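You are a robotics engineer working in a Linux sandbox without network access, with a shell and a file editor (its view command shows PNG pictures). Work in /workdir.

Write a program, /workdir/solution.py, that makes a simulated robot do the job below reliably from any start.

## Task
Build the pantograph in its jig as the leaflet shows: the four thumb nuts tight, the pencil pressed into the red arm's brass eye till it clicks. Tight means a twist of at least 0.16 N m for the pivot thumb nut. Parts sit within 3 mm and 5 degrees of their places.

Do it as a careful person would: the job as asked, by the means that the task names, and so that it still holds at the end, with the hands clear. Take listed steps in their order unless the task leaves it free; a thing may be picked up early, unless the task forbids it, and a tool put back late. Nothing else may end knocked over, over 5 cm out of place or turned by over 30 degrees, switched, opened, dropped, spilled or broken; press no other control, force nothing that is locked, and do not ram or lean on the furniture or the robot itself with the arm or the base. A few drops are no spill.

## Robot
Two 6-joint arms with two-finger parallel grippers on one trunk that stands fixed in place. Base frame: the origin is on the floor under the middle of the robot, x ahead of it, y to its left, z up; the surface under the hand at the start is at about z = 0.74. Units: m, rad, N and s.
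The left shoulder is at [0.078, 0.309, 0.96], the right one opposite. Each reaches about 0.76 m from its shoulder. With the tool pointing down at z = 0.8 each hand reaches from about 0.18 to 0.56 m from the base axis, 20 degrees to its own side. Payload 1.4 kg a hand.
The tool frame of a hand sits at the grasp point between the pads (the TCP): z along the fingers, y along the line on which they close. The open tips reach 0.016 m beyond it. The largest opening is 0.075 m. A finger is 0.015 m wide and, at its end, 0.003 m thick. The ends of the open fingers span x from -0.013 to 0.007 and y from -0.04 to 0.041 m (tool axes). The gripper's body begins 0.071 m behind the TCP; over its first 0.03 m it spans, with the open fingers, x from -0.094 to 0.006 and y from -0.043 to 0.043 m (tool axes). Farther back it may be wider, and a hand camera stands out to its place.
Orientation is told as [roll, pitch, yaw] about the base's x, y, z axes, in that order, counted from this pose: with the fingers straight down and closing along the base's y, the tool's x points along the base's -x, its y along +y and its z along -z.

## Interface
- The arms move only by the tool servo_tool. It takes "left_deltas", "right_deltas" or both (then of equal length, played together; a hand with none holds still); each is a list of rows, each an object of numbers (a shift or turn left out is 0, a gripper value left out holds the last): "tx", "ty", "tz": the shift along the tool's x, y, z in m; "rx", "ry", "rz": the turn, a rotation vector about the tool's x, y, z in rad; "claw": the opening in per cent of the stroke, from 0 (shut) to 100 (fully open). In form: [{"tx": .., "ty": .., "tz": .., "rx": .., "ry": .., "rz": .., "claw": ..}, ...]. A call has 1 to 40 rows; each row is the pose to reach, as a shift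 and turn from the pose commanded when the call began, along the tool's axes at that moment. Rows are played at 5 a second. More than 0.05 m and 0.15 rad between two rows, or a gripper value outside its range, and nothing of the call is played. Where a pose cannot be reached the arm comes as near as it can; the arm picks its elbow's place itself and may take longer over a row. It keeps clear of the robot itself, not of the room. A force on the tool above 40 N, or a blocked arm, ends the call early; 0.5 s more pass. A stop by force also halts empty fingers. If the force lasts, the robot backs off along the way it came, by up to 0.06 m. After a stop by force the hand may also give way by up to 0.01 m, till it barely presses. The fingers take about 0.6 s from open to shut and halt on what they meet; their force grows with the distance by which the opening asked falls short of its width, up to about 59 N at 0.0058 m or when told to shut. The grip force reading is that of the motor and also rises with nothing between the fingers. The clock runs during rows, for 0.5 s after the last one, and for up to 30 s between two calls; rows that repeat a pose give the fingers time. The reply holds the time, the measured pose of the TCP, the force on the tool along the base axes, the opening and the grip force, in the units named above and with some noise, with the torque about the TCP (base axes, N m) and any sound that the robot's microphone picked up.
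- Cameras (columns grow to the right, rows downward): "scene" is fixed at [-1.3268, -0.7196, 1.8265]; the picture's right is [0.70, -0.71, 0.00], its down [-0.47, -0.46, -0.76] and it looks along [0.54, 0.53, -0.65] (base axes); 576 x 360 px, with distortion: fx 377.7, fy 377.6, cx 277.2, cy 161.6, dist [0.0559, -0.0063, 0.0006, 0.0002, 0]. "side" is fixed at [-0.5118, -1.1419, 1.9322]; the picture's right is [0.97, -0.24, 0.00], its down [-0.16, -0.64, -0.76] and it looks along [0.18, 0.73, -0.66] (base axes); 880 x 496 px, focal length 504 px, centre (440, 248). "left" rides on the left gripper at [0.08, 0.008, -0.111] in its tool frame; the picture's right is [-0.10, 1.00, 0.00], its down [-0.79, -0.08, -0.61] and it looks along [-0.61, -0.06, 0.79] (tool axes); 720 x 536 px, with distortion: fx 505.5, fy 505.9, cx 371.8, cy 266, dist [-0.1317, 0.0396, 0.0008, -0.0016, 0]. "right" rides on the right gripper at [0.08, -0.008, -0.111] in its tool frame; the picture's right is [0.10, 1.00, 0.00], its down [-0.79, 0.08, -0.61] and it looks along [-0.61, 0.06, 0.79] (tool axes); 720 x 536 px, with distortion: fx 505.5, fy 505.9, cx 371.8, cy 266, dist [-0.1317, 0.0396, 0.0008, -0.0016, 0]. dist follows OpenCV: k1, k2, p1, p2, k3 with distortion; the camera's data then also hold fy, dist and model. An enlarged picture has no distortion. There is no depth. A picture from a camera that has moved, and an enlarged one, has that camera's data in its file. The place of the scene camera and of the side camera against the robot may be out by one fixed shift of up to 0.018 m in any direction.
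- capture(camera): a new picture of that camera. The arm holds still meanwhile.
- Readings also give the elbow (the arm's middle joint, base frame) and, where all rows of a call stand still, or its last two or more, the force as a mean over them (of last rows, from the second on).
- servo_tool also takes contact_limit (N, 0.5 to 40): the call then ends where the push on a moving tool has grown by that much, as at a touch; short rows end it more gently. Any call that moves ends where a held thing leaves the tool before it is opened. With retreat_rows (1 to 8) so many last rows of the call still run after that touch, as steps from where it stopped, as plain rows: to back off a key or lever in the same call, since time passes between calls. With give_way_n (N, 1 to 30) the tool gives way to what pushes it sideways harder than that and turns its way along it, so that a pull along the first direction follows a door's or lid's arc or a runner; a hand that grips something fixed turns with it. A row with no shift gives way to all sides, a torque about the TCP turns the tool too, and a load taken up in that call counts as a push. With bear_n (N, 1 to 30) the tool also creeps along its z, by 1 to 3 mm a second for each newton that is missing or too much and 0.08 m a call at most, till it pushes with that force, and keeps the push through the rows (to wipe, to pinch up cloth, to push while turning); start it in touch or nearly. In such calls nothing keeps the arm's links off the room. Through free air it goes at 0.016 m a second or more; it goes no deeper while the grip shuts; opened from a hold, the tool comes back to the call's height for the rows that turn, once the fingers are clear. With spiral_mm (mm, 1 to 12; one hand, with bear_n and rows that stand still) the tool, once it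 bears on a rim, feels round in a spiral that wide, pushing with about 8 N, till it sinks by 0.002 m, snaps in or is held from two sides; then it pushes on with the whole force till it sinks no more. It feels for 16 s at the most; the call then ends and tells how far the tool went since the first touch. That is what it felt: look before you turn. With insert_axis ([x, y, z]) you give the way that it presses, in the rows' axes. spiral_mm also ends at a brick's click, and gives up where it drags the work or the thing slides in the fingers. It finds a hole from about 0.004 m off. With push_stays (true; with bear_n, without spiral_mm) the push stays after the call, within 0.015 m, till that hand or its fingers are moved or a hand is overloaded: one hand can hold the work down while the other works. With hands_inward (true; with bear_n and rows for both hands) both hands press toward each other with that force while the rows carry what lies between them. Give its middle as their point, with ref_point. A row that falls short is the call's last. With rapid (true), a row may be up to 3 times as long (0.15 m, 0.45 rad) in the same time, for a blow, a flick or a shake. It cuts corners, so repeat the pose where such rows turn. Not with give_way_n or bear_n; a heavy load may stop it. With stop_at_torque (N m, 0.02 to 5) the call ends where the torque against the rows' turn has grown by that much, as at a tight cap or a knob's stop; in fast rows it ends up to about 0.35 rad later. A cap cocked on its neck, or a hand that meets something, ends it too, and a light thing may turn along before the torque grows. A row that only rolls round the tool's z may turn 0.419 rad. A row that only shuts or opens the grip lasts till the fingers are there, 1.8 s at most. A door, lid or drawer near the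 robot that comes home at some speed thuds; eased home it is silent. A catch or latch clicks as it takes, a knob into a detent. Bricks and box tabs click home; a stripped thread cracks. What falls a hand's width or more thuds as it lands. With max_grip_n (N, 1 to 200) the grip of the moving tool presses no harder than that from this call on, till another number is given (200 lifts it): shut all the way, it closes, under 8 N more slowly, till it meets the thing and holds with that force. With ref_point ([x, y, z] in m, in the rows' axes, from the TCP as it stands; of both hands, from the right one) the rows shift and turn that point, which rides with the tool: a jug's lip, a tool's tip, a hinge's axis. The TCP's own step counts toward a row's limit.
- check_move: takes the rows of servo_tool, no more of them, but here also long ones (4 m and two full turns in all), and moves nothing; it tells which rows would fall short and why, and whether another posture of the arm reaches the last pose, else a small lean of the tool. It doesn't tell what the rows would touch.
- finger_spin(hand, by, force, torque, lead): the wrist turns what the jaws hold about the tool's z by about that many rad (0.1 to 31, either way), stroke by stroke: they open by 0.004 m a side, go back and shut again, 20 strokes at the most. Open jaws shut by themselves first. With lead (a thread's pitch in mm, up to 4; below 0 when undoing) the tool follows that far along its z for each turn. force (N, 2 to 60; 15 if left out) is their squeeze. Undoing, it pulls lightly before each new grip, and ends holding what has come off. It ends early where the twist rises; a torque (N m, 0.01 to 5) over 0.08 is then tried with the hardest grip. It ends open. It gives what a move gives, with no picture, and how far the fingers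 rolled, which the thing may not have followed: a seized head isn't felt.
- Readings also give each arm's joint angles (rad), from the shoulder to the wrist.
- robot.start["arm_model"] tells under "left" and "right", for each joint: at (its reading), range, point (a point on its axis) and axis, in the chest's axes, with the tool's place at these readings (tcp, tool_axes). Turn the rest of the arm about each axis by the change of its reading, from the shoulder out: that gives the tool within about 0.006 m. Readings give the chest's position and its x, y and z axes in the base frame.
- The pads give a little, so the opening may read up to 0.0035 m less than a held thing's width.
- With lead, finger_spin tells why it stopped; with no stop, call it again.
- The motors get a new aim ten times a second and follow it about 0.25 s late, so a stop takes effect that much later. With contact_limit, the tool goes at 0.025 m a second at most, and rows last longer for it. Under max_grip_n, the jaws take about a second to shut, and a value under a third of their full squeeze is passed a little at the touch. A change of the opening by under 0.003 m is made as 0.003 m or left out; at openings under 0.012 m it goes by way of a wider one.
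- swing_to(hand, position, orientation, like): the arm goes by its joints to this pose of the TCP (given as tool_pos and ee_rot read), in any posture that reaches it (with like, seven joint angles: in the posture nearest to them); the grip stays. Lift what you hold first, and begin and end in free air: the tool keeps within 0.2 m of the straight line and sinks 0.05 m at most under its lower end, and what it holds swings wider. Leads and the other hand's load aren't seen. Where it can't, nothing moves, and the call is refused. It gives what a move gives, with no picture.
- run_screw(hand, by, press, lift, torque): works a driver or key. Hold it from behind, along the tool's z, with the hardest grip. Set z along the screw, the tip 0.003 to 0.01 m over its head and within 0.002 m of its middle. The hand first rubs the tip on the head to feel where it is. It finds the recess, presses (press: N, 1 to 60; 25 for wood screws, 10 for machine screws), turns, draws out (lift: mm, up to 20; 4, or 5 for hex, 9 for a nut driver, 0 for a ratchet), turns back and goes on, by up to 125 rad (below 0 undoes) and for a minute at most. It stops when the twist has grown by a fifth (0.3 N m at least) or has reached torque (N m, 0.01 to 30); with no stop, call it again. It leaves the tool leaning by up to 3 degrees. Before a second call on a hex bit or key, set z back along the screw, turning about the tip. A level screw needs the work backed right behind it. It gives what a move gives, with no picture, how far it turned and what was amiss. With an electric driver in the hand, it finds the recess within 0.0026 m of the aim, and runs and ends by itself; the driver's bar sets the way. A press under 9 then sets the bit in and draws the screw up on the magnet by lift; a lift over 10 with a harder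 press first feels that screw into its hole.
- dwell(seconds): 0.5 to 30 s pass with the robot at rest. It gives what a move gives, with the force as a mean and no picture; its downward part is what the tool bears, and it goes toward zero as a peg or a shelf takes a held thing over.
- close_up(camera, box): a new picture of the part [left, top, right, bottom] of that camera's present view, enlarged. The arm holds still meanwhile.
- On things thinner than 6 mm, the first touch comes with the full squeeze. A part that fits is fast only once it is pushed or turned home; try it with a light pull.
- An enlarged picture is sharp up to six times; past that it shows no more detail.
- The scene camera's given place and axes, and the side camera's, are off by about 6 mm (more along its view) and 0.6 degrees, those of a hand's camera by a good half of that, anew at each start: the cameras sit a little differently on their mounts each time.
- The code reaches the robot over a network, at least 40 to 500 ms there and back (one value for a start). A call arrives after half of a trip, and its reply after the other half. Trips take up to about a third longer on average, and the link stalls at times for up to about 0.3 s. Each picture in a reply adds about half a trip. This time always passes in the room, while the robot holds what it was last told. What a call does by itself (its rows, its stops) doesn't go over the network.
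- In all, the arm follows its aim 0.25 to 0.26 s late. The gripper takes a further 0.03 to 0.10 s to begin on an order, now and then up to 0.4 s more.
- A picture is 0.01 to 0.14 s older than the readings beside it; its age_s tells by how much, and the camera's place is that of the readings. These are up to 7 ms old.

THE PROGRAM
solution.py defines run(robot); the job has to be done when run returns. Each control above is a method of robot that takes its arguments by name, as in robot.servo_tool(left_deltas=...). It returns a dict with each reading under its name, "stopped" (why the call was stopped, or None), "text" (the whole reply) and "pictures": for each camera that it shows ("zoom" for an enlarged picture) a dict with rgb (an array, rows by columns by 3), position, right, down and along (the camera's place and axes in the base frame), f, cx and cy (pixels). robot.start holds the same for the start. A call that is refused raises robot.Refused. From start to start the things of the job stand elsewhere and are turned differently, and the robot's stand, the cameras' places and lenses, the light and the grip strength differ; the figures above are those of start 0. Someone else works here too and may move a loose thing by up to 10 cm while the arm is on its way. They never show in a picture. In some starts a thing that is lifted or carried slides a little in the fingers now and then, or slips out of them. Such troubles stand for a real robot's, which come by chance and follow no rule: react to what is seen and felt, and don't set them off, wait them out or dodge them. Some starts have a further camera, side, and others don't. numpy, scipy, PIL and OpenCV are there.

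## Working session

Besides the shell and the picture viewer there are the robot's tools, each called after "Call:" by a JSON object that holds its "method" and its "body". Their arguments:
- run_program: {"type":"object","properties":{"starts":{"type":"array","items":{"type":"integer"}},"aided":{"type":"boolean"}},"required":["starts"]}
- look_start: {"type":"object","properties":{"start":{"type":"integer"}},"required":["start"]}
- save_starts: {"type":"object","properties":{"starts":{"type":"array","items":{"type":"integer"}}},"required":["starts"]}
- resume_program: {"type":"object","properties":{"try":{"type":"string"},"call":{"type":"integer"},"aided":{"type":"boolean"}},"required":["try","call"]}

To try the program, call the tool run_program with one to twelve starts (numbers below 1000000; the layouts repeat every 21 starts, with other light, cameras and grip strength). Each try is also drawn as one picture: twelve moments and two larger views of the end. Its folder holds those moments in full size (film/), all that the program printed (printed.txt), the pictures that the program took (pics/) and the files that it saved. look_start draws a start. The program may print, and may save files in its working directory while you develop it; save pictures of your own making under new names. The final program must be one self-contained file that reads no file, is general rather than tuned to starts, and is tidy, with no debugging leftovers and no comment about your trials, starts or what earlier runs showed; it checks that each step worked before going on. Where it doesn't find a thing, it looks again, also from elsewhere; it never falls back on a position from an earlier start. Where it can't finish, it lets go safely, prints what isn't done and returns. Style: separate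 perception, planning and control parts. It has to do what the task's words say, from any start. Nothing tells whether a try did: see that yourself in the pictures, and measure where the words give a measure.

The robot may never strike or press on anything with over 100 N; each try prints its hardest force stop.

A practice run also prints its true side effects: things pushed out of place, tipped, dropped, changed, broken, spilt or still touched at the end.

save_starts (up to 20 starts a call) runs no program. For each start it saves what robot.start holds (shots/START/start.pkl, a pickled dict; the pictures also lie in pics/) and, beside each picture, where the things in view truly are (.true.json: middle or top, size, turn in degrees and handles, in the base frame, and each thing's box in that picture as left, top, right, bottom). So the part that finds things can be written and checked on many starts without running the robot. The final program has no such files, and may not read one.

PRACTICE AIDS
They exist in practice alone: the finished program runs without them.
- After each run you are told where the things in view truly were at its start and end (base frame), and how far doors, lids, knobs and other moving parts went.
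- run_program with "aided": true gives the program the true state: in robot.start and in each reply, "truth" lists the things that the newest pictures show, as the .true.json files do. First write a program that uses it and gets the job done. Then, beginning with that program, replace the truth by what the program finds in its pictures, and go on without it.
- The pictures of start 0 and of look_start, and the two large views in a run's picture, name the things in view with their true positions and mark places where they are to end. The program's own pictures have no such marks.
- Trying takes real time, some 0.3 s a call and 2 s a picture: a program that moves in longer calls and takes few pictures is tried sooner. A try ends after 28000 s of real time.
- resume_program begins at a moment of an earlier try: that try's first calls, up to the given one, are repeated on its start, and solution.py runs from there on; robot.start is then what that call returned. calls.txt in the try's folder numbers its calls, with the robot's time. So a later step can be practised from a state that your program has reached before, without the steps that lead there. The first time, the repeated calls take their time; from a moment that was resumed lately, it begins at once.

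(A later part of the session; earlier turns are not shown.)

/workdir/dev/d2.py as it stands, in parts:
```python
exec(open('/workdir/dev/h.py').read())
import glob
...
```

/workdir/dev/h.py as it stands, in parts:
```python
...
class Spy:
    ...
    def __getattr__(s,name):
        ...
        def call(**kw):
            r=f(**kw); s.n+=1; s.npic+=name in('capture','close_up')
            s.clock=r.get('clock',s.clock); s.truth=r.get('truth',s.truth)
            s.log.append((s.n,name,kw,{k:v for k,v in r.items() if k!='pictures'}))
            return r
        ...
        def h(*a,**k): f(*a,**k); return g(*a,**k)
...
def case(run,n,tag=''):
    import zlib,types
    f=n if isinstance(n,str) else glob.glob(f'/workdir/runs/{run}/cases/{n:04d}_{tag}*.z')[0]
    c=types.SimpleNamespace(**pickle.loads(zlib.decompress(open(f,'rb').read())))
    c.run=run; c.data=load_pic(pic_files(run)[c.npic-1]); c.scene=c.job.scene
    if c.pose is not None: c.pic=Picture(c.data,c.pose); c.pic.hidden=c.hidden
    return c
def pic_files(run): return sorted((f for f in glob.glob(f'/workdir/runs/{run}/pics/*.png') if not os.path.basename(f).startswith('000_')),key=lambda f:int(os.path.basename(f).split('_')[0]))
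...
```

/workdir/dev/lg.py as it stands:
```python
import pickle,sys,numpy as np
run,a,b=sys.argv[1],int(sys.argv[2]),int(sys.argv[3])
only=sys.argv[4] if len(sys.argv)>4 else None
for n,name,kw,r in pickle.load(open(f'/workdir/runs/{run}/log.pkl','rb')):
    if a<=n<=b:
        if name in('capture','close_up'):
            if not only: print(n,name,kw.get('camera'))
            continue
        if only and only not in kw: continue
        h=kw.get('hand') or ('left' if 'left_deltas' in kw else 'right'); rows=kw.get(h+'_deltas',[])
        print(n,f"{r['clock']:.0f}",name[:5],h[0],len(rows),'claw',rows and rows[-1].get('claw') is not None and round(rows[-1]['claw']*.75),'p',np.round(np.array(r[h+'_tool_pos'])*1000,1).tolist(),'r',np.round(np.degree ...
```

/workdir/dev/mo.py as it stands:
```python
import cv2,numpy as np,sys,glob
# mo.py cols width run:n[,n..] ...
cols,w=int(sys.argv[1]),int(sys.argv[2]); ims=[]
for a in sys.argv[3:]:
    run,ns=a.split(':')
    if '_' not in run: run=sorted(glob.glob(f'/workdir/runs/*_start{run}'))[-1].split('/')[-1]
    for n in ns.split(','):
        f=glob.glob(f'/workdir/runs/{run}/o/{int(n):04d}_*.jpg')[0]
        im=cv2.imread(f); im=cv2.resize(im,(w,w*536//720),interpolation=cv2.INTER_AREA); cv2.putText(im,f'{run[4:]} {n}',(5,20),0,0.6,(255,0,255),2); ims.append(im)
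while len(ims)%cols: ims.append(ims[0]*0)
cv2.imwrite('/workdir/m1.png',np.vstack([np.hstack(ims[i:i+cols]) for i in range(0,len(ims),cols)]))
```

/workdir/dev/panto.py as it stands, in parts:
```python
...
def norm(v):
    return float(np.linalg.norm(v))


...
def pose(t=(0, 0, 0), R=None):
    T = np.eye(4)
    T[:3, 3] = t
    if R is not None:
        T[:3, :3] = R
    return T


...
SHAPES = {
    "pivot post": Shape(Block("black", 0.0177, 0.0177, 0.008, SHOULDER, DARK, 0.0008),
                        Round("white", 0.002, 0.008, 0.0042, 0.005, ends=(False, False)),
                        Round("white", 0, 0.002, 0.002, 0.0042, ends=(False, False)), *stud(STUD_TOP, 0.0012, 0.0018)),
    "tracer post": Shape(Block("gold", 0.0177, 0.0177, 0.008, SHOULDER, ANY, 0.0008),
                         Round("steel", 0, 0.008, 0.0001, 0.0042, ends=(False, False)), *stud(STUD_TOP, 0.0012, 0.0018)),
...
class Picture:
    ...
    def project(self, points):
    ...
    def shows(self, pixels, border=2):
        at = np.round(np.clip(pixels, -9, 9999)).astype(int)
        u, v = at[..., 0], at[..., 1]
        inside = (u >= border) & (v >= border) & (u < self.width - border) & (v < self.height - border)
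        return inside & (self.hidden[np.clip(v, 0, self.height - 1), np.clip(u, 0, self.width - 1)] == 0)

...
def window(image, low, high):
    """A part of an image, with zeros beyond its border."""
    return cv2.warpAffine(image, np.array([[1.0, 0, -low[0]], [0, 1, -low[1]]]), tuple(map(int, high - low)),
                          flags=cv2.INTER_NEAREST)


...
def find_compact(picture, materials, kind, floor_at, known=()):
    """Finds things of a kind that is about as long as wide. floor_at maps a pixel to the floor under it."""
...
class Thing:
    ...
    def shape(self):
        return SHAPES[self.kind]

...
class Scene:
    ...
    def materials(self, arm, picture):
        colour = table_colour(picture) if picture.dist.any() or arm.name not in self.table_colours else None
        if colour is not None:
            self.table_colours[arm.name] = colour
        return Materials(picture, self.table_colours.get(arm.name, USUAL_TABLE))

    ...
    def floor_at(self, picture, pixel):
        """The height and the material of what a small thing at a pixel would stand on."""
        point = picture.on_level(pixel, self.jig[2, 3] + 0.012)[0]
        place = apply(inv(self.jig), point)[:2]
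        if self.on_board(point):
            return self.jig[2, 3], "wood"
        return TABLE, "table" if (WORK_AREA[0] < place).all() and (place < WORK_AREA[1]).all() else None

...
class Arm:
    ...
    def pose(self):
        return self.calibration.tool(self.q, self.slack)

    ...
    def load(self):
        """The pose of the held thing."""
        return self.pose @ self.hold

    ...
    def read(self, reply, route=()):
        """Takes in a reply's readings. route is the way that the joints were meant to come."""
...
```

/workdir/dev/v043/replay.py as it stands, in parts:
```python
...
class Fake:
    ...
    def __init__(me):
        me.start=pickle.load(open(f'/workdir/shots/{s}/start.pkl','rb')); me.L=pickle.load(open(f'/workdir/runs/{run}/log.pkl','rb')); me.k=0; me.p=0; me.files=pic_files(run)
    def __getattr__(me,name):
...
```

```bash
cd /workdir; dev/pl 047_start36 '/STEP tracer/,/STEP yellow/' | cut -c1-150 | head -48;  python dev/mo.py 3 600 37:217,229,239,249,259 34:405
```

```text
[163 308s] STEP tracer
[166 313s]  pick tracer post 0.8 left final 8.8 0.006  [ 488 -133  757] L46 y-71 -> [445 142 795] L44 y87 lying
[170 321s]   measure tracer post 0.9 62 [-1.9 -1.9  0.1] [ 502.9 -183.5  749. ] yaw 142 tilt 89.2
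[179 336s]   hold 0.77 44 [-1.6  0.4  0.5] [ 2.   7.4 -1.9] 0.0042
[182 339s]   hold 0.85 34 [-6.6  0.4 -2.3] [ 1.5  6.9 -1.7] 0.0042
[185 347s]   work [-15.2  11.5  -4.5] tilt 2.3 [-2.9, 2.9, 7.3] 
[189 351s]   hold 0.77 43 [-4.4  0.1  5.2] [0.5 7.8 0.2] 0.0042
[193 360s]   work [ 19.4 -12.6  -3. ] tilt 2.8 [1.1, -2.1, 6.1] 
[197 363s]   hold 0.84 44 [-4.9 -0.   5.7] [0.2 8.1 0.7] 0.0042
[202 373s]   work [12.1 10.4 -9.5] tilt 0.7 [2.7, 1.3, 6.5] 
[206 376s]   seated tracer post 0.75 44 [0.7 1.1 5.9]
tracer: the tracer post does not sit in its place
[206 376s] REGROUP [('left', None, 0.0182)]
[207 379s] STEP tracer
[209 384s]  pick tracer post 0.72 left final 2.0 0.018  [444 138 796] L0 y-1 -> [442 134 780] L0 y-3 
[213 388s]   measure tracer post 0.92 73 [ 1.7  0.3 -4.7] [447.6 138.2 755.2] yaw 89 tilt 3.3
[223 398s]   hold 0.73 77 [-6.  -0.2  5.7] [1.6 5.2 0.1] 0.0172
[226 401s]   hold 0.6 77 [-6.8 -0.2  6.8] [ 2.   5.9 -0.1] 0.0172
[229 410s]   work [-11.2  12.6  -5.8] tilt 0.9 [-2.4, 2.6, 8.3] 
[233 413s]   hold 0.68 77 [-10.   -0.3   8.5] [ 1.9 12.  -0.5] 0.0172
[237 422s]   work [ 17.9 -14.3  -5.4] tilt 2.1 [2.8, -1.4, 8.4] 
[241 426s]   hold 0.88 73 [-3.8 -0.3  8.3] [ 2.3 -2.9 -0.8] 0.0172
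[245 437s]   work [16.6 11.9 -6.9] tilt 1.2 [3.4, 0.2, 5.8] 
[249 440s]   seated tracer post 0.42 48 [-0.1  0.8 -1.8]
[252 442s]   seated tracer post 0.47 72 [-0.3  0.1  7.8]
[255 446s]   seated tracer post 0.45 73 [-0.1  0.6  7.9]
tracer: the tracer post does not sit in its place
[255 446s] REGROUP [('left', None, 0.0749)]
[256 449s] STEP tracer
[258 452s]  inspect: not seen tracer post [452.  136.2 763.9] True
[258 452s]  pick tracer post 0.73 left final 3.8 0.018  [444 139 796] L0 y-5 -> [442 134 780] L0 y-3 
[262 456s]   measure tracer post 0.82 72 [ 1.2 -0.3 -3.3] [447.2 138.3 756.7] yaw -3 tilt 1.7
[270 464s]   hold 0.78 73 [-1.6 -0.2  6.4] [-0.6 -0.9  0.4] 0.0169
tracer: the tracer post does not go into its socket
[270 464s] REGROUP [('left', 'tracer post', 0.0169)]
[274 469s]   hold 0.77 73 [-1.2 -0.2  6.1] [-0.6 -1.3  0.3] 0.0169
[275 472s]   work [25.2 74.5 27.2] tilt 1.4 [0.1, 0.8, 4.2] 
[277 476s] STEP tracer
[279 478s]  inspect: not seen tracer post [473.1 207.1 779.2] False
[279 478s]  pick tracer post 0.8 left RELAY 9.1 0.018  [492 211 778] L9 y14 -> [473 218 778] L10 y-93 lying
[282 484s]   measure tracer post 0.77 75 [-1.5 -0.1  1.3] [474.7 206.7 770.6] yaw -169 tilt 90.9
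[289 494s]   hold 0.65 75 [ 0.9 -0.1  0.7] [ 0.3 -3.7 -0.2] 0.0172
[290 498s]   work [24.2 76.   9.2] tilt 89.9 [-0.5, -0.8, 3.6] 
[294 504s]  pick tracer post 0.61 left final 5.7 0.006  [472 191 779] L33 y-90 -> [434 134 788] L58 y-3 lying
[298 508s]   measure tracer post 0.65 80 [ 0.2 -0.1 -2.3] [472.2 235.2 766.8] yaw 84 tilt 92.3
[306 521s]   hold 0.74 85 [ 0.4 -0.4 -0.1] [-1.4 -1.6 -0.8] 0.0044
[309 524s]   hold 0.65 85 [-0.9 -0.2  1.5] [-1.6  4.6 -1.3] 0.0044
[313 533s]   work [-9.8  8.4 -9.1] tilt 0.3 [-3.6, 1.3, 9.9] 
```

View /workdir/m1.png

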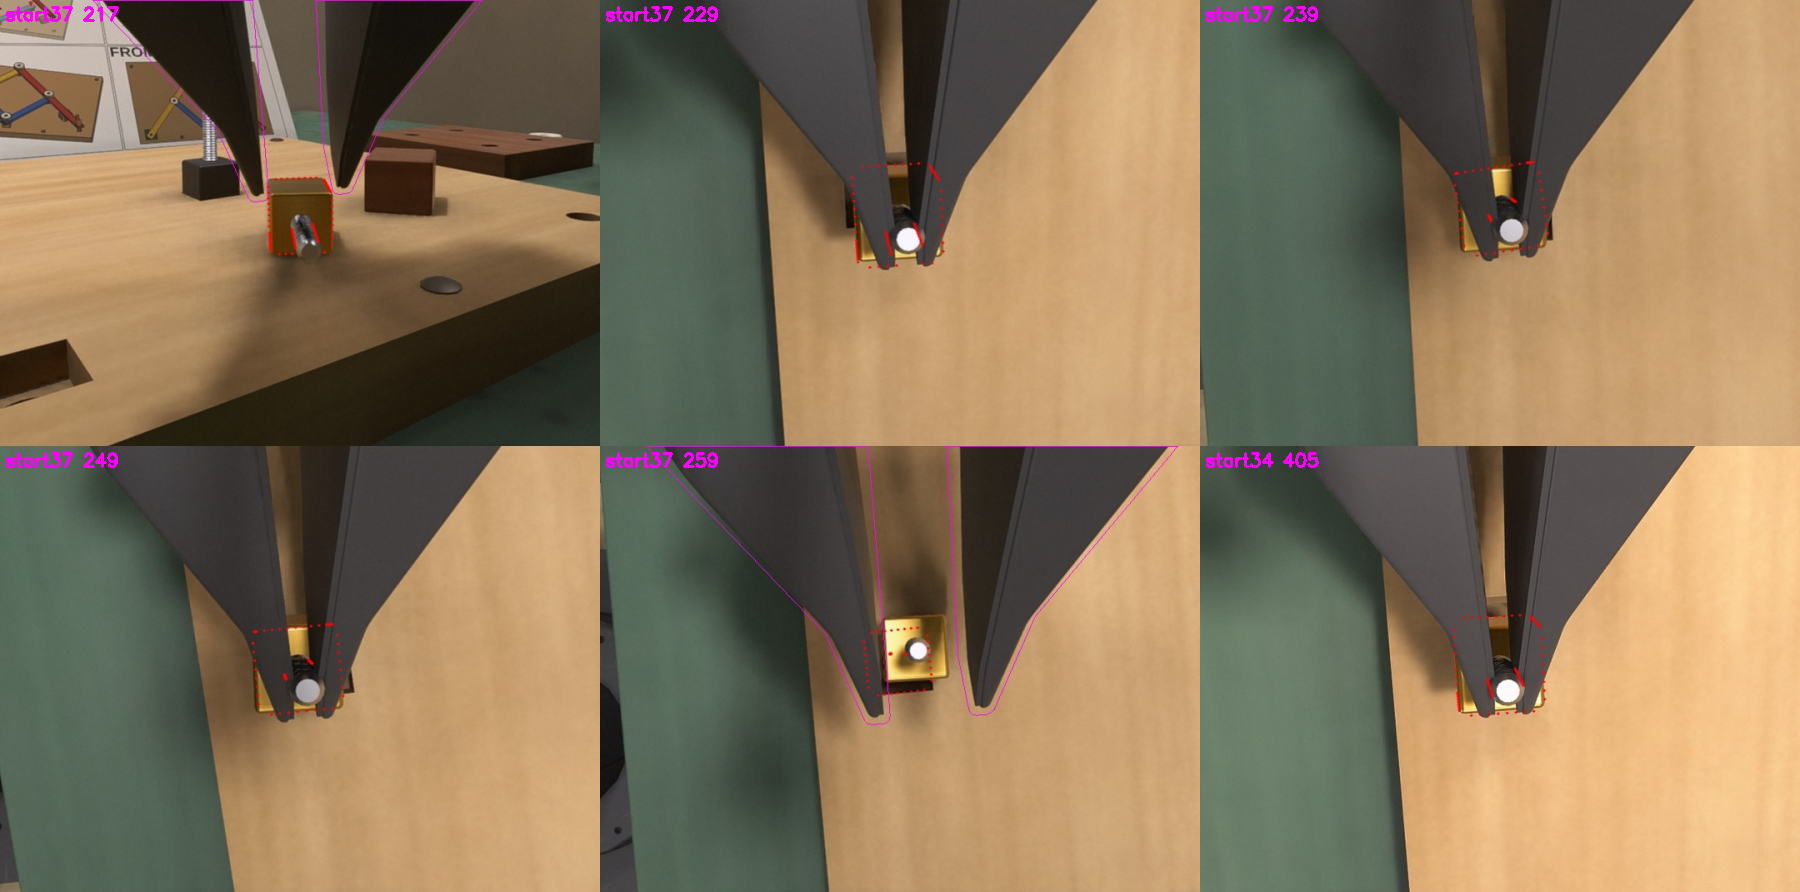

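```bash
cd /workdir; dev/pl 047_start38 '1,$' 260 | grep -vE "hold|work|seated" | head -60; python dev/lg.py 047_start38 1 30 | cut -c1-150; ls runs/047_start38/pics | head -30
```

```text
far: the left camera does not find the jig
[13 17s] REGROUP [('left', None, 0.0751)]
far: the left camera does not find the jig
[27 36s] REGROUP [('left', None, 0.0751)]
left: the left camera does not find the jig
[41 55s] REGROUP [('left', None, 0.0751)]
[67 97s] survey
[119 228s] prepared [338.4 336.5 760. ] yaw -1 tilt 0.0 [('pencil i', (0.61), 32, -3), ('tracer p', (0.7), 28, 10), ('pivot po', (0.8), 40, -9), ('thumb nu', (0.77), 51, -13), ('thumb nu', (0.74), 40, 4), ('thumb nu', (0.74), 45, 9), ('post hol', (0.82), 51, 0
[119 228s] STEP left
[121 236s]  pick pivot post 0.79 left final 2.4 0.018  [396 -90 775] L20 y-32 -> [443 425 780] L20 y-1 
[125 243s]   measure pivot post 0.92 77 [0.8 0.3 0.4] [400.4 -92.4 740.2] yaw 59 tilt 0.3
[142 266s] STEP right
[145 273s]  pick pivot post 0.78 left final 5.0 0.006  [672  19 789] L54 y-26 -> [441 247 793] L54 y-31 
[148 280s]   measure pivot post 0.86 81 [ 2.   0.5 -3.8] [677.4  17.8 736.1] yaw 5 tilt 0.0
[171 308s] STEP far
[173 314s]  pick pivot post 0.81 left RELAY 9.9 0.018  [617 377 759] L28 y4 -> [364 398 779] L28 y89 lying
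[176 322s]   measure pivot post 0.91 64 [ 1.2 -0.  -0.7] [604.4 376.3 748.1] yaw 156 tilt 90.3
[189 343s]  inspect: not seen pivot post [363.1 401.6 767.9] False
[189 343s] seek [363.1 401.6 767.9]
[193 352s]  inspect: not seen pivot post [363.  400.1 768.8] False
[193 352s] seek [363.  400.1 768.8]
[197 360s]  inspect: not seen pivot post [363.  400.2 768.8] False
[197 360s] seek [363.  400.2 768.8]
[201 369s]  inspect: not seen pivot post [363.  400.2 768.8] False
[201 369s] seek [363.  400.2 768.8]
[205 377s]  inspect: not seen pivot post [363.  400.1 768.8] False
[205 377s] seek [363.  400.1 768.8]
[209 385s]  inspect: not seen pivot post [363.  400.2 768.8] False
[209 385s] seek [363.  400.2 768.8]
[213 393s]  inspect: not seen pivot post [363.  400.1 768.8] False
[213 393s] seek [363.  400.1 768.8]
[217 402s]  inspect: not seen pivot post [363.  400.2 768.8] False
far: no pivot post is found
[217 402s] REGROUP [('left', None, 0.0742)]
[218 404s] STEP far
[218 404s] seek [363.  400.2 768.8]
[222 413s]  inspect: not seen pivot post [363.  400.2 768.8] False
[222 413s] seek [363.  400.2 768.8]
[226 422s]  inspect: not seen pivot post [363.  400.2 768.8] False
[226 422s] seek [363.  400.2 768.8]
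[230 432s]  pick pivot post 0.58 left final 5.8 0.006  [364 426 778] L35 y89 -> [542 334 788] L58 y-1 lying
[234 437s]   measure pivot post 0.78 82 [-0.2 -0.1  0.2] [362.3 381.1 769.8] yaw -90 tilt 91.7
[252 463s] STEP anchor
[252 463s] seek [362.9 400.2 768.8]
[258 475s] survey
anchor: no anchor block is found
[312 595s] REGROUP [('left', None, 0.0745)]
[313 598s] STEP anchor
[313 598s] seek [362.9 400.2 768.8]
[319 607s] survey
anchor: no anchor block is found
[373 725s] REGROUP [('left', None, 0.0751)]
[374 728s] STEP tracer
[374 728s] seek [362.9 400.2 768.8]
[380 737s] survey
[406 801s]  pick tracer post 0.67 left RELAY 9.7 0.018  [281 104 759] L28 y-133 -> [450 487 779] L28 y29 lying
[409 808s]   measure tracer post 0.87 75 [-0.7 -0.6  0.3] [264.3  85.8 749.2] yaw 79 tilt 89.7
[422 831s]  pick tracer post 0.74 left final 5.4 0.006  [421 471 777] L46 y28 -> [339 345 795] L44 y89 lying
[426 838s]   measure tracer post 0.87 69 [-1.3 -0.2 -0. ] [464.6 494.8 768.9] yaw -51 tilt 90.1
tracer: the tracer post does not sit in its place
1 2 servo r 8 claw False p [288.4, -456.7, 1047.6] r [0, -14, -34] F [2.1, -1.0, 2.0] T [-0.01, 0.03, 0.01] o 0.0751 0.0  
2 4 servo l 8 claw False p [286.7, 459.2, 1042.7] r [0, -14, 35] F [-2.1, -2.0, -2.3] T [0.02, 0.06, 0.03] o 0.0751 0.1  
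3 5 swing l 0 claw [] p [286.9, 459.1, 1042.8] r [0, -14, 35] F [-0.2, -0.2, 0.0] T [0.0, -0.01, 0.01] o 0.0751 0.1  
4 8 servo l 11 claw 75 p [383.1, 130.6, 960.3] r [-1, -6, -29] F [-3.5, 3.8, -1.2] T [0.0, 0.05, 0.0] o 0.0751 0.0  
5 capture left
6 10 servo l 5 claw 75 p [395.4, 274.5, 975.6] r [0, -2, -6] F [2.9, 0.0, 1.7] T [-0.01, -0.02, -0.04] o 0.0751 0.0  
7 capture left
8 12 servo l 8 claw 75 p [379.8, 26.5, 948.3] r [0, -12, -41] F [-4.4, 3.0, -1.5] T [0.01, 0.01, -0.03] o 0.0751 0.0  
9 capture left
10 14 servo l 5 claw 75 p [292.8, 156.0, 974.2] r [0, -1, -34] F [1.9, -1.7, 1.2] T [-0.07, -0.03, 0.04] o 0.0751 0.1  
11 capture left
12 17 servo l 6 claw 75 p [482.6, 156.1, 950.8] r [0, -12, -20] F [-4.6, 2.2, -1.5] T [0.01, 0.0, -0.05] o 0.0751 0.0  
13 capture left
14 19 servo l 8 claw 75 p [481.7, 154.7, 995.6] r [0, -12, -20] F [-6.5, 2.7, -3.6] T [0.0, -0.05, 0.02] o 0.0751 0.1  
15 20 servo r 3 claw False p [289.0, -456.5, 1043.7] r [0, -13, -35] F [-2.3, 1.7, -2.7] T [-0.04, -0.02, -0.03] o 0.0751 0.1  
16 24 servo l 13 claw False p [286.1, 462.2, 1049.0] r [1, -14, 36] F [2.1, 1.8, 1.5] T [0.01, 0.06, 0.02] o 0.0751 0.1  
17 24 swing l 0 claw [] p [286.4, 462.5, 1048.2] r [1, -14, 36] F [-0.1, 0.7, -0.3] T [0.02, 0.02, 0.0] o 0.0751 0.0  
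18 27 servo l 11 claw 75 p [383.3, 132.0, 960.8] r [-1, -6, -28] F [-4.6, 1.9, -1.4] T [0.03, 0.03, 0.03] o 0.0751 0.0  
19 capture left
20 29 servo l 5 claw 75 p [394.7, 273.3, 972.9] r [0, -1, -6] F [-0.5, 1.0, -0.8] T [-0.04, -0.04, 0.0] o 0.0751 0.0  
21 capture left
22 32 servo l 8 claw 75 p [382.4, 27.6, 950.6] r [0, -12, -42] F [-3.4, 2.9, -1.4] T [0.07, 0.01, 0.02] o 0.0751 0.0  
23 capture left
24 34 servo l 5 claw 75 p [292.7, 155.5, 973.9] r [0, -1, -34] F [2.8, -2.1, 1.0] T [-0.05, 0.0, -0.01] o 0.0751 0.0  
25 capture left
26 36 servo l 6 claw 75 p [451.8, 119.0, 936.7] r [0, -17, -3] F [-4.6, 1.4, -0.6] T [-0.01, 0.04, -0.05] o 0.0751 0.1  
27 capture left
28 38 servo l 8 claw 75 p [450.8, 115.9, 981.1] r [0, -18, -3] F [-4.5, 3.3, -1.9] T [-0.05, -0.06, -0.01] o 0.0751 0.0  
29 39 servo r 3 claw False p [289.3, -457.2, 1046.4] r [0, -14, -34] F [1.0, 0.3, -0.3] T [0.03, -0.04, 0.01] o 0.0751 0.0  
30 43 servo l 14 claw False p [288.2, 457.1, 1046.1] r [0, -14, 35] F [1.8, 1.0, 1.9] T [0.02, 0.05, 0.06] o 0.0751 0.1  
000_left.json
000_left.png
000_right.json
000_right.png
000_scene.json
000_scene.png
000_side.json
000_side.png
006_left.json
006_left.png
008_left.json
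008_left.png
011_left.json
011_left.png
013_left.json
013_left.png
015_left.json
015_left.png
023_left.json
023_left.png
025_left.json
025_left.png
028_left.json
028_left.png
030_left.json
030_left.png
032_left.json
032_left.png
040_left.json
040_left.png
```

```bash
cd /workdir; cat src/35_jig.py src/40_parts.py
```

```text
WOOD = (1, 0.3, 0)


def jig_edges(taken=()):
    parts = [line_edges(a, b, BOARD.mean(0) - (a + b) / 2, int(norm(b - a) / 0.009), WOOD, 0.02)
             for a, b in zip(BOARD, np.roll(BOARD, -1, 0))]
    parts += [outline_edges(square(SEAT[s], 0.0184), 6, DARK) for s in POST_SEATS if s not in taken]
    parts += [ring_edges(screw, 0.005, 12, DARK) for screw in SCREWS]
    parts.append(ring_edges(SEAT["pencil"], 0.0058, 14, DARK))
    if "anchor" not in taken:
        parts.append(outline_edges(square(SEAT["anchor"], 0.0325), 8, DARK))
    return join(parts)


def dark_spots(picture):
    """Pixels of small dark spots that lie in light wood."""
    red = picture.smooth[..., 0]
    around = cv2.morphologyEx(red, cv2.MORPH_CLOSE, np.ones((45, 45), np.uint8))
    count, labels, stats, centres = cv2.connectedComponentsWithStats((red < 0.76 * around).astype(np.uint8))
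    spots = []
    for (_, _, w, h, area), centre in zip(stats[1:], centres[1:]):
        place = picture.on_level(centre, TABLE + JIG_THICKNESS)[0]
        size = area / picture.scale(place) ** 2
        if not 1.5e-5 < size < 1.5e-3 or max(w, h) > 3.5 * min(w, h):
            continue
        a = np.arange(16) * np.pi / 8
        ring = picture.colours(centre + (0.8 * np.array([w, h]) + 3) * np.c_[np.cos(a), np.sin(a)])
        wood = (ring[:, 0] > 1.15 * ring[:, 2]) & (ring[:, 1] > 0.68 * ring[:, 0]) & (ring[:, 0] > ring[:, 1])
        if wood.mean() > 0.55:
            spots.append(centre)
    return np.array(spots).reshape(-1, 2)


def detect_jig(picture):
    """Finds the jig without a guess: its pose as this picture's camera pose has it, or None."""
    spots = dark_spots(picture)
    if len(spots) < 3:
        return None
    marks = np.vstack([list(SEAT.values()), SCREWS])
    seen = picture.on_level(spots, TABLE + JIG_THICKNESS) @ [1, 1j, 0]
    known = marks @ [1, 1j, 0]
    guesses = {}
    for i, j in itertools.combinations(range(len(seen)), 2):
        for k, m in itertools.permutations(range(len(known)), 2):
            turn = (seen[j] - seen[i]) / (known[m] - known[k])
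            if abs(abs(turn) - 1) > 0.22 or abs(np.angle(turn)) > 0.9:
                continue
            gaps = abs(seen[:, None] - (seen[i] + (known - known[k]) * turn))
            pairs = tuple((int(s), n) for n, s in enumerate(gaps.argmin(0)) if gaps[s, n] < 0.018)
            if len(pairs) >= 3:
                origin = seen[i] - known[k] * turn
                guesses[pairs] = pose((origin.real, origin.imag, TABLE + JIG_THICKNESS), rz(np.angle(turn)))
    edges, best = jig_edges(), None
    for pairs in sorted(guesses, key=len, reverse=True)[:10]:
        T, (s, n) = guesses[pairs], np.array(pairs).T
        for _ in range(4):
            at = picture.project(apply(T, marks[n]))
            J = np.stack([(picture.project(apply(T @ from_twist(d * 1e-5), marks[n])) - at).ravel() / 1e-5
                          for d in np.eye(6)], 1)
            miss = spots[s] - at
            trust = np.repeat(1 / (9 + 0.2 * (miss ** 2).sum(1)), 2)
            stiffness = np.linalg.inv(spread(0.04, 0.06))
            T = T @ from_twist(np.linalg.solve(J.T @ (J * trust[:, None]) + stiffness, J.T @ (trust * miss.ravel())
                                               - stiffness @ to_twist(inv(guesses[pairs]) @ T)))
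        fit = fit_edges([(picture, lambda eye: edges)], T, spread(0.03, 0.08), (12, 8, 5, 3, 2))
        if fit.support > 0.6 and fit.count > 60 and (best is None or fit.support > best.support):
            best = fit
        if best and best.support > 0.85:
            break
    return best


# ----------------------------------------------------------------------------
# Perception: finding loose things by their colours and outlines
# ----------------------------------------------------------------------------

# Limits on the logarithms of a pixel's light, red, blue (each over green) and cyan (blue over red),
# all against the table's. A material may have several sets of limits.
MATERIALS = {
    "black": ({"light": (-9, -0.25), "red": (0.09, 0.38), "blue": (-0.05, 0.4)},
              {"light": (-9, -0.62), "red": (0.01, 0.54), "blue": (-0.22, 0.4), "cyan": (-9, 0.08)}),
    "white": ({"light": (-0.4, 9), "red": (0.1, 0.37), "blue": (-0.04, 0.4)},),
    "steel": ({"light": (-0.6, 9), "red": (0.08, 0.38), "blue": (-0.05, 0.4)},),
    "teal": ({"light": (-9, 0.3), "cyan": (0.075, 0.7), "red": (-0.7, 0.05), "blue": (-0.06, 0.28)},),
    "blue": ({"red": (-0.9, 0.12), "blue": (0.28, 9)},),
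    "red": ({"red": (0.6, 9), "blue": (-0.09, 0.4)},),
    "yellow": ({"light": (0, 9), "red": (0.08, 0.5), "blue": (-9, -0.24)},),
    "gold": ({"red": (0.1, 1.0), "blue": (-9, -0.45)}, {"red": (0.08, 0.42), "blue": (-9, -0.27)}),
    "brown": ({"light": (-9, 0.2), "red": (0.47, 0.85), "blue": (-0.55, -0.08)},),
    "wood": ({"light": (-0.4, 9), "red": (0.15, 0.52), "blue": (-0.27, -0.04)},),
    "table": ({"light": (-0.7, 9), "red": (-0.08, 0.09), "blue": (-0.14, 0.14), "cyan": (-0.2, 0.1)},),
}
USUAL_TABLE = np.array([115, 148, 125])
Finding = namedtuple("Finding", "kind pose score")
Match = namedtuple("Match", "gain cover pose")


def table_colour(picture):
    colours = picture.smooth[::4, ::4][picture.hidden[::4, ::4] == 0]
    red, green, blue = colours.T
    table = colours[(green > 1.1 * red) & (green > 1.02 * blue) & (blue > 0.85 * red) & (green > 50)]
    return np.median(table, 0) if len(table) > 600 else None


class Materials(dict):
    """For each material, how well each pixel fits it: from 0 to 1, and 0 where hidden."""

    def __init__(self, picture, table):
        red, green, blue = np.log((picture.smooth + 4) / (table + 4)).astype(np.float32).transpose(2, 0, 1)
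        glare = np.clip((picture.smooth[..., 1] - 215) / 40, 0, 1)
        self.channels = {"light": green, "red": red - green, "blue": (blue - green) * (1 + 0.7 * glare), "cyan": blue - red}
        self.visible = (picture.hidden == 0).astype(np.float32)

    def __missing__(self, stuff):
        fits = [np.minimum.reduce([np.minimum(self.channels[name] - low, high - self.channels[name])
                                   / (0.25 if name == "light" else 0.06) for name, (low, high) in limits.items()])
                for limits in MATERIALS[stuff]]
        self[stuff] = np.clip(0.5 + np.maximum.reduce(fits), 0, 1) * self.visible
        return self[stuff]


def window(image, low, high):
    """A part of an image, with zeros beyond its border."""
    return cv2.warpAffine(image, np.array([[1.0, 0, -low[0]], [0, 1, -low[1]]]), tuple(map(int, high - low)),
                          flags=cv2.INTER_NEAREST)


def match_outline(picture, materials, shape, T, reach=0, firmness=100):
    """How well a shape covers its materials, at the best shift within reach pixels, and its pose there."""
    pieces = [(piece.stuff, piece.solid.at(T)) for piece in shape.pieces if piece.solid]
    middle = pieces[0][1].middle
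    rim = int(np.clip(0.004 * picture.scale(middle), 3, 14))
    at = np.clip(picture.project(apply(T, shape.corners)), -300, 1000)
    low, high = at.min(0).astype(int) - rim - 1, at.max(0).astype(int) + rim + 2
    labels = np.zeros((high - low)[::-1], np.uint8)
    stuffs = list(dict.fromkeys(stuff for stuff, _ in pieces))
    for stuff, solid in sorted(pieces, key=lambda piece: -norm(piece[1].middle - picture.eye)):
        outline = cv2.convexHull(((picture.project(solid.corners) - low) * 4).round().astype(np.int32))
        cv2.fillConvexPoly(labels, outline, 1 + stuffs.index(stuff), shift=2)
    gain = 0
    ground = np.maximum(*(window(materials[stuff], low - reach, high + reach) for stuff in ("table", "wood")))
    for label, stuff in enumerate(stuffs, 1):
        inside = (labels == label).astype(np.float32)
        around = cv2.dilate(inside, np.ones((2 * rim + 1, 2 * rim + 1), np.uint8)) * (labels == 0)
        image = window(materials[stuff], low - reach, high + reach)
        gain += (cv2.matchTemplate(image, inside - 0.4 * around, cv2.TM_CCORR)
                 - 0.5 * cv2.matchTemplate(ground * (1 - image), inside, cv2.TM_CCORR))
    _, best, _, place = cv2.minMaxLoc(gain)
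    point = picture.nearest(picture.project(middle) + place - reach, middle, firmness)
    return Match(best, best / (1 + np.count_nonzero(labels)), shifted(T, point - middle))


def surrounded(picture, materials, centre, radius, stuff):
    """The share of a material on a visible circle of pixels."""
    pixels = centre + radius * ring_edges(0, 1, 48).point[:, :2]
    shown = picture.shows(pixels)
    return picture.sample(materials[stuff], pixels)[shown].sum() / max(shown.sum(), 20)


@functools.cache
def resting_poses(kind):
    """The ways in which a thing may rest on a floor at z = 0, with its main piece over the origin."""
    steps = np.arange(24) * np.pi / 12
    turns = [rz(a) for a in steps[:{"thumb nut": 1, "pencil": 0, "post holder": 12}.get(kind, 6)]]
    tilts = {"pivot post": (1.57, 1.05), "tracer post": (1.57, 1.05), "anchor block": (1.57,), "pencil": (1.75, 1.35)}
    turns += [rz(a) @ ry(tilt) for a in steps for tilt in tilts.get(kind, ())]
    shape = SHAPES[kind]
    return [pose(-R @ shape.solids[0].middle * (1, 1, 0) - Z * (shape.corners @ R[2]).min(), R) for R in turns]


def in_own_axes(T, shift, turn, about):
    """The covariance of T's twist, from deviations in the base's axes at one of its points."""
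    carry = adjoint(inv(T) @ pose(apply(T, about)))
    return carry @ spread(shift, turn) @ carry.T


def refine(picture, shape, T, reach, tilt, shift=0.01, rise=0.0004):
    covariance = in_own_axes(T, (shift, shift, rise), (tilt, tilt, 0.2), shape.solids[0].middle)
    return fit_edges([(picture, shape.edges)], T, covariance, narrowing(reach, 3 * shape.roughness * picture.scale(T[:3, 3])))


def blobs(mask):
    mask = cv2.morphologyEx(mask.astype(np.uint8), cv2.MORPH_OPEN, np.ones((3, 3), np.uint8))
    count, labels, stats, centres = cv2.connectedComponentsWithStats(mask)
    return [(labels == k, stats[k], centres[k]) for k in np.argsort(-stats[:, 4])[:40] if k and stats[k, 4] > 40]


def rate(picture, materials, kind, fit):
    """How much a fitted pose explains, and how far it can be believed."""
    shape = SHAPES[kind]
    shown = picture.shows(picture.project(apply(fit.pose, shape.corners))).mean()
    rare = 0.3 < fit.pose[2, 2] < 0.9 or (kind == "anchor block" and fit.pose[2, 2] < 0.9)
    match = match_outline(picture, materials, shape, fit.pose, 1)
    return (match.gain * (0.5 + fit.support) * (0.85 if rare else 1),
            Finding(kind, fit.pose, min(0.6 * match.cover + 0.4 * fit.support * shown, 0.25 + fit.support)))


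def best_pose(picture, materials, kind, pixel, floor, reach):
    """Tries all ways of resting for a thing whose main piece shows near a pixel."""
    shape, matches = SHAPES[kind], []
    for rest in resting_poses(kind):
        point = picture.on_level(pixel, floor + apply(rest, shape.solids[0].middle)[2])[0]
        matches.append(match_outline(picture, materials, shape, shifted(rest, (*point[:2], floor)), reach))
    matches.sort(key=lambda match: -match.gain)
    if matches[0].cover < 0.3:
        return None
    tried = matches[:2]
    for tilted in (lambda T: T[2, 2] > 0.9, lambda T: abs(T[2, 2]) < 0.3):
        tried += [m for m in matches[2:] if tilted(m.pose) and m.gain > 0.75 * matches[0].gain][:1]
    scale = picture.scale(matches[0].pose[:3, 3])
    fits = [refine(picture, shape, m.pose, max(3, 0.0025 * scale), tilt=0.02 if m.pose[2, 2] > 0.9 else 0.08) for m in tried]
    return max((rate(picture, materials, kind, fit) for fit in fits), key=lambda rated: rated[0])[1]


def find_compact(picture, materials, kind, floor_at, known=()):
    """Finds things of a kind that is about as long as wide. floor_at maps a pixel to the floor under it."""
    shape, found = SHAPES[kind], []
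    main = shape.solids[0]
    explained = np.zeros_like(picture.hidden)
    for solid in known:
        picture.paint(explained, solid.corners, 2)
    for _ in range(3):
        before = len(found)
        for _, (_, _, width, height, area), centre in blobs((materials[shape.pieces[0].stuff] > 0.5) & (explained == 0)):
            floor, ground = floor_at(centre)
            size = picture.scale(picture.on_level(centre, floor)[0]) * main.radius
            if not 0.4 < area / size ** 2 < 9 or max(width, height) > 8 * size:
                continue
            ground = "brown" if kind == "pencil in stand" else ground
            if ground is None or surrounded(picture, materials, centre, max(width, height) / 2 + 0.3 * size, ground) < 0.2:
                continue
            reach = int(max(0.5 * size, max(width, height) / 2 - 0.5 * size))
            finding = best_pose(picture, materials, kind, centre, floor, reach)
            if finding and finding.score > 0.6:
                found.append(finding)
                picture.paint(explained, apply(finding.pose, shape.corners), 3)
        if len(found) == before:
            break
    return found


def find_bars(picture, materials, kind, top):
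    """Finds the arms of a kind whose top faces lie about at a given height."""
    shape, found = SHAPES[kind], []
    stuff, half = materials[shape.pieces[0].stuff], shape.pieces[0].half[0]
    for mask, _, _ in blobs(stuff > 0.5)[:4]:
        points = picture.on_level(np.argwhere(mask)[::7, ::-1], top - 0.001)
        middle = np.median(points, 0)
        for _ in range(3):
            _, sizes, axes = np.linalg.svd(points - points.mean(0), full_matrices=False)
            aside = abs((points - middle) @ axes[1])
            points, middle = points[aside <= max(0.013, np.median(aside))], points.mean(0)
        length, width = sizes[:2] / np.sqrt(len(points))
        if length < 0.014 or not 0.003 < width < 0.009:
            continue
        axis = -axes[0] * np.sign(axes[0, 0])
        along = np.arange(-0.35, 0.35, 0.002)
        pixels = picture.project(middle + axis * along[:, None, None] + axes[1] * np.array([-0.0055, 0.0055])[:, None])
        profile = (2 * picture.sample(stuff, pixels).max(1) - 1) * picture.shows(pixels).all(1)
        apart = abs(along - along[:, None])
        score = (np.where(apart < half, 1, -1.0 * (apart < half + 0.02)) * profile).sum(1)
        best = score.argmax()
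        if (score > score[best] - 1.5).sum() > 8 or score[best] < 22:
            continue
        T = pose((middle + axis * along[best]) * (1, 1, 0) + Z * (top - ARM_THICKNESS), rz(heading(axis)))
        fit = refine(picture, shape, T, 0.003 * picture.scale(middle), tilt=0.01)
        if fit.support > 0.7:
            T = fit.pose
            if kind == "pencil arm":
                ends = apply(T, [[(side * PITCH, y, ARM_THICKNESS) for y in (-0.006, 0.006)] for side in (1, -1)])
                red = (2 * picture.sample(stuff, picture.project(ends)).mean(1) - 1) * picture.shows(picture.project(ends)).all(1)
                T = T @ pose(R=rz(np.pi * (red[0] > red[1] + 0.5)))
            found.append(Finding(kind, T, fit.support * min(1.0, 0.5 + score[best] * 0.0006 / half)))
    return found


def find_things(picture, materials, floor_at, kinds, ignored=()):
    """Finds things of some kinds. Large ones come first, as their colours also fit smaller ones."""
    found = []
    for kind in BARS + ("post holder", "pencil in stand", "anchor block", "tracer post", "pivot post", "thumb nut", "pencil"):
        if kind in kinds or kind == "anchor arm":
            known = [solid for finding in found for solid in SHAPES[finding.kind].at(finding.pose)
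                     if finding.kind != "post holder"] + list(ignored)
            found += (find_bars(picture, materials, kind, REST_TOP + ARM_THICKNESS) if kind in BARS
                      else find_compact(picture, materials, kind, floor_at, known))
    return found
```

```bash
cd /workdir; cat > dev/mp.py <<'E'
exec(open('/workdir/dev/h.py').read())
# mp.py cols width run:callnumber,...   raw pictures by call number
cols,w=int(sys.argv[1]),int(sys.argv[2]); ims=[]
for a in sys.argv[3:]:
    run,ns=a.split(':')
    if '_' not in run: run=sorted(glob.glob(f'/workdir/runs/*_start{run}'))[-1].split('/')[-1]
    calls=[n for n,name,kw,r in pickle.load(open(f'/workdir/runs/{run}/log.pkl','rb')) if name in('capture','close_up')]
    fs=pic_files(run)
    for n in ns.split(','):
        k=max(i for i,c in enumerate(calls) if c<=int(n))
        im=cv2.imread(fs[k])[::-1,::-1]; im=cv2.resize(im,(w,w*536//720),interpolation=cv2.INTER_AREA); cv2.putText(im,f'{run[4:]} {calls[k]}',(5,20),0,0.6,(255,0,255),2); ims.append(im)
while len(ims)%cols: ims.append(ims[0]*0)
cv2.imwrite('/workdir/m1.png',np.vstack([np.hstack(ims[i:i+cols]) for i in range(0,len(ims),cols)]))
E
python dev/mp.py 3 560 38:5,7,11,13,189,191
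```

```text
(no output)
```

View /workdir/m1.png

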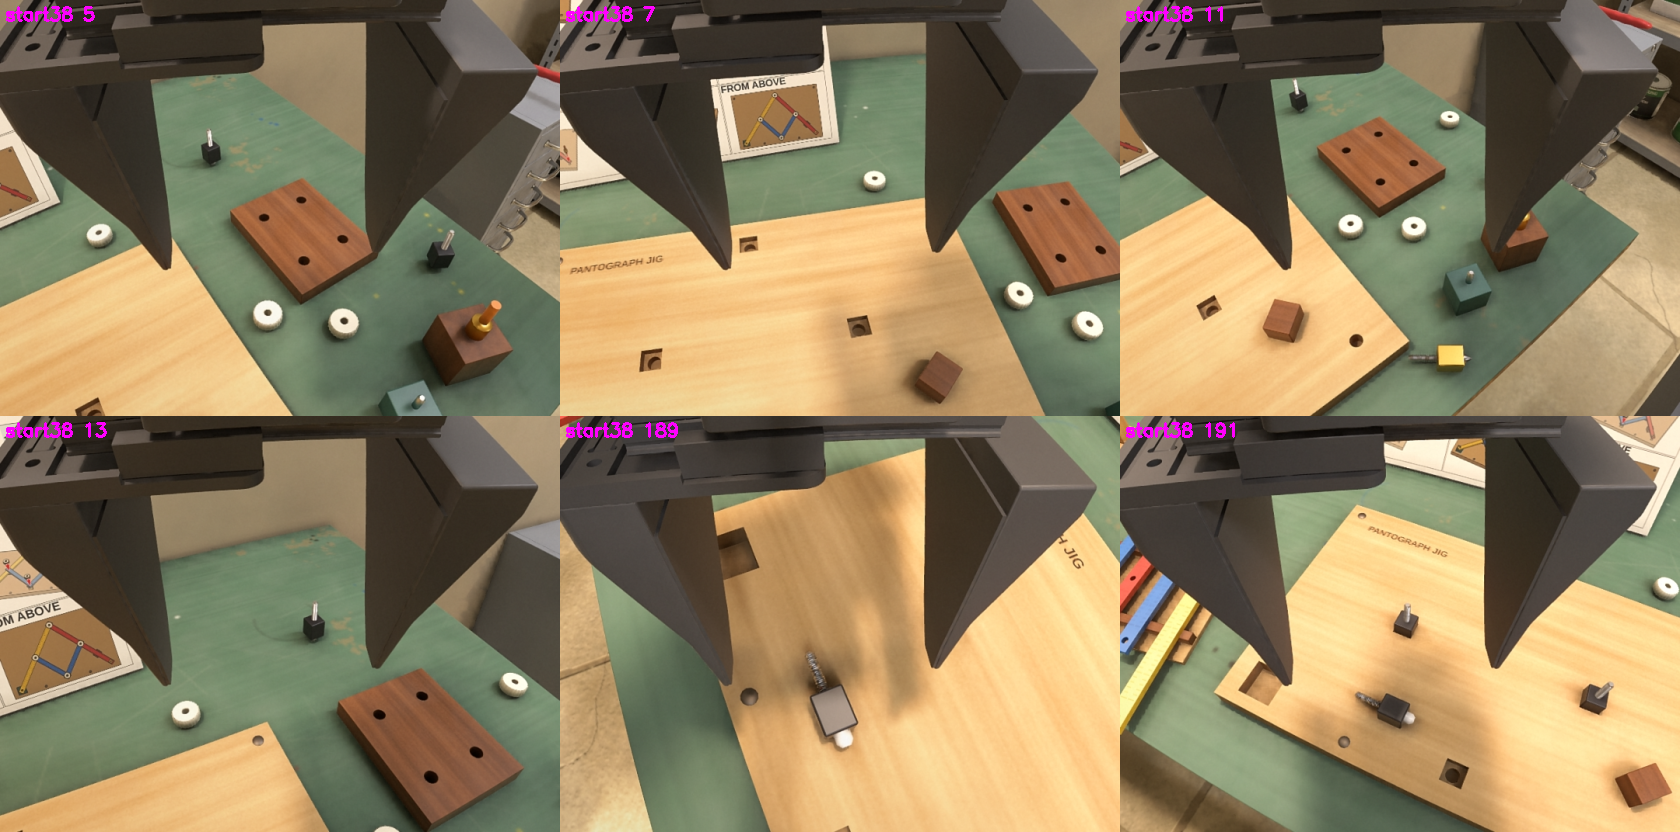

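```bash
cd /workdir; cat dev/c1.py; cat > dev/s1.py <<'E'
exec(open('/workdir/dev/h.py').read())
# s1.py run kind x y : all search cases that show a point; crops and diagnosis
run,kind=sys.argv[1],sys.argv[2]; p=np.array([float(sys.argv[3]),float(sys.argv[4]),0.755]); ims=[]
for f in sorted(glob.glob(f'/workdir/runs/{run}/cases/*_search.z'))[:int(sys.argv[5]) if len(sys.argv)>5 else 30]:
    c=case(run,f); px=c.pic.project(p)
    if not(0<px[0]<720 and 0<px[1]<536) or (p-c.pic.eye)@c.pic.pose[:3,2]<0: continue
    M=c.scene.materials(c.arm,c.pic)
    found=find_compact(c.pic,M,kind,lambda q:c.scene.floor_at(c.pic,q))
    print(c.n,c.arm.name,px.astype(int),'hid',not c.pic.shows(px),'d',round(norm(p-c.pic.eye),2),[(np.round(x.pose[:2,3]*1000).astype(int).tolist(),round(x.score,2)) for x in found],c.scene.floor_at(c.pic,px))
    lo=px.astype(int)-70; a=window(c.pic.rgb,lo,lo+140)[::-1,::-1,::-1]; b=window(M[SHAPES[kind].pieces[0].stuff],lo,lo+140)[::-1,::-1]
    im=np.vstack([a,np.repeat((b*255).astype(np.uint8)[...,None],3,2)]).copy(); cv2.putText(im,str(c.n),(3,14),0,0.5,(255,0,255),1); ims.append(im)
cv2.imwrite('/workdir/m1.png',cv2.resize(np.hstack(ims[:12]),None,fx=1.1,fy=1.1))
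E
python dev/s1.py 047_start38 'anchor block' 0.312 0.047 24; cp m1.png m2.png; dev/pl 047_start41 '1,3' 400;  python dev/s1.py 047_start41 'tracer post' 0.311 -0.311 26; python -c "
import cv2,numpy as np
a,b=cv2.imread('/workdir/m2.png'),cv2.imread('/workdir/m1.png'); w=max(a.shape[1],b.shape[1])
cv2.imwrite('/workdir/m1.png',np.vstack([np.pad(i,((0,0),(0,w-i.shape[1]),(0,0))) for i in (a,b)]))"
```

```text
exec(open('/workdir/dev/h.py').read())
run=sys.argv[1]; ims=[]
for n in map(int,sys.argv[2:]):
    c=case(run,n); S=c.scene
    items=[(shown(c.pic,t.shape,t.pose),(0,0,255)) for t in S.things if t.kind not in BARS]
    im=draw(c.pic,items); cv2.putText(im,f'{n} {c.tag}',(5,20),0,0.7,(0,255,255),2); ims.append(im)
    print(n,c.tag,mm(c.pic.eye))
montage(ims,2,'/tmp/c1.png')
69 right [481 183] hid False d 0.32 [] (0.74, 'table')
87 right [458 214] hid False d 0.33 [] (0.74, 'table')
105 right [477 180] hid False d 0.31 [] (0.74, 'table')
[17 31s] survey
[69 169s] prepared [388.1  32.9 760. ] yaw 2 tilt 0.0 [('post hol', (0.79), 57, -30), ('pivot po', (0.79), 37, -41), ('thumb nu', (0.79), 46, -27), ('anchor b', (0.86), 65, -20), ('pivot po', (0.83), 58, -43), ('pivot po', (0.76), 67, -35), ('thumb nu', (0.78), 55, -19), ('thumb nu', (0.79), 32, -9), ('anchor a', 0.9, 49, 31), ('link arm', 0.83, 49, 35), ('pencil a', 0.91, 49, 39), ('pencil i', (0
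[69 169s] STEP far
33 left [ 27 413] hid False d 0.55 [] (0.74, 'table')
69 left [100 464] hid True d 0.57 [] (0.74, 'table')
```

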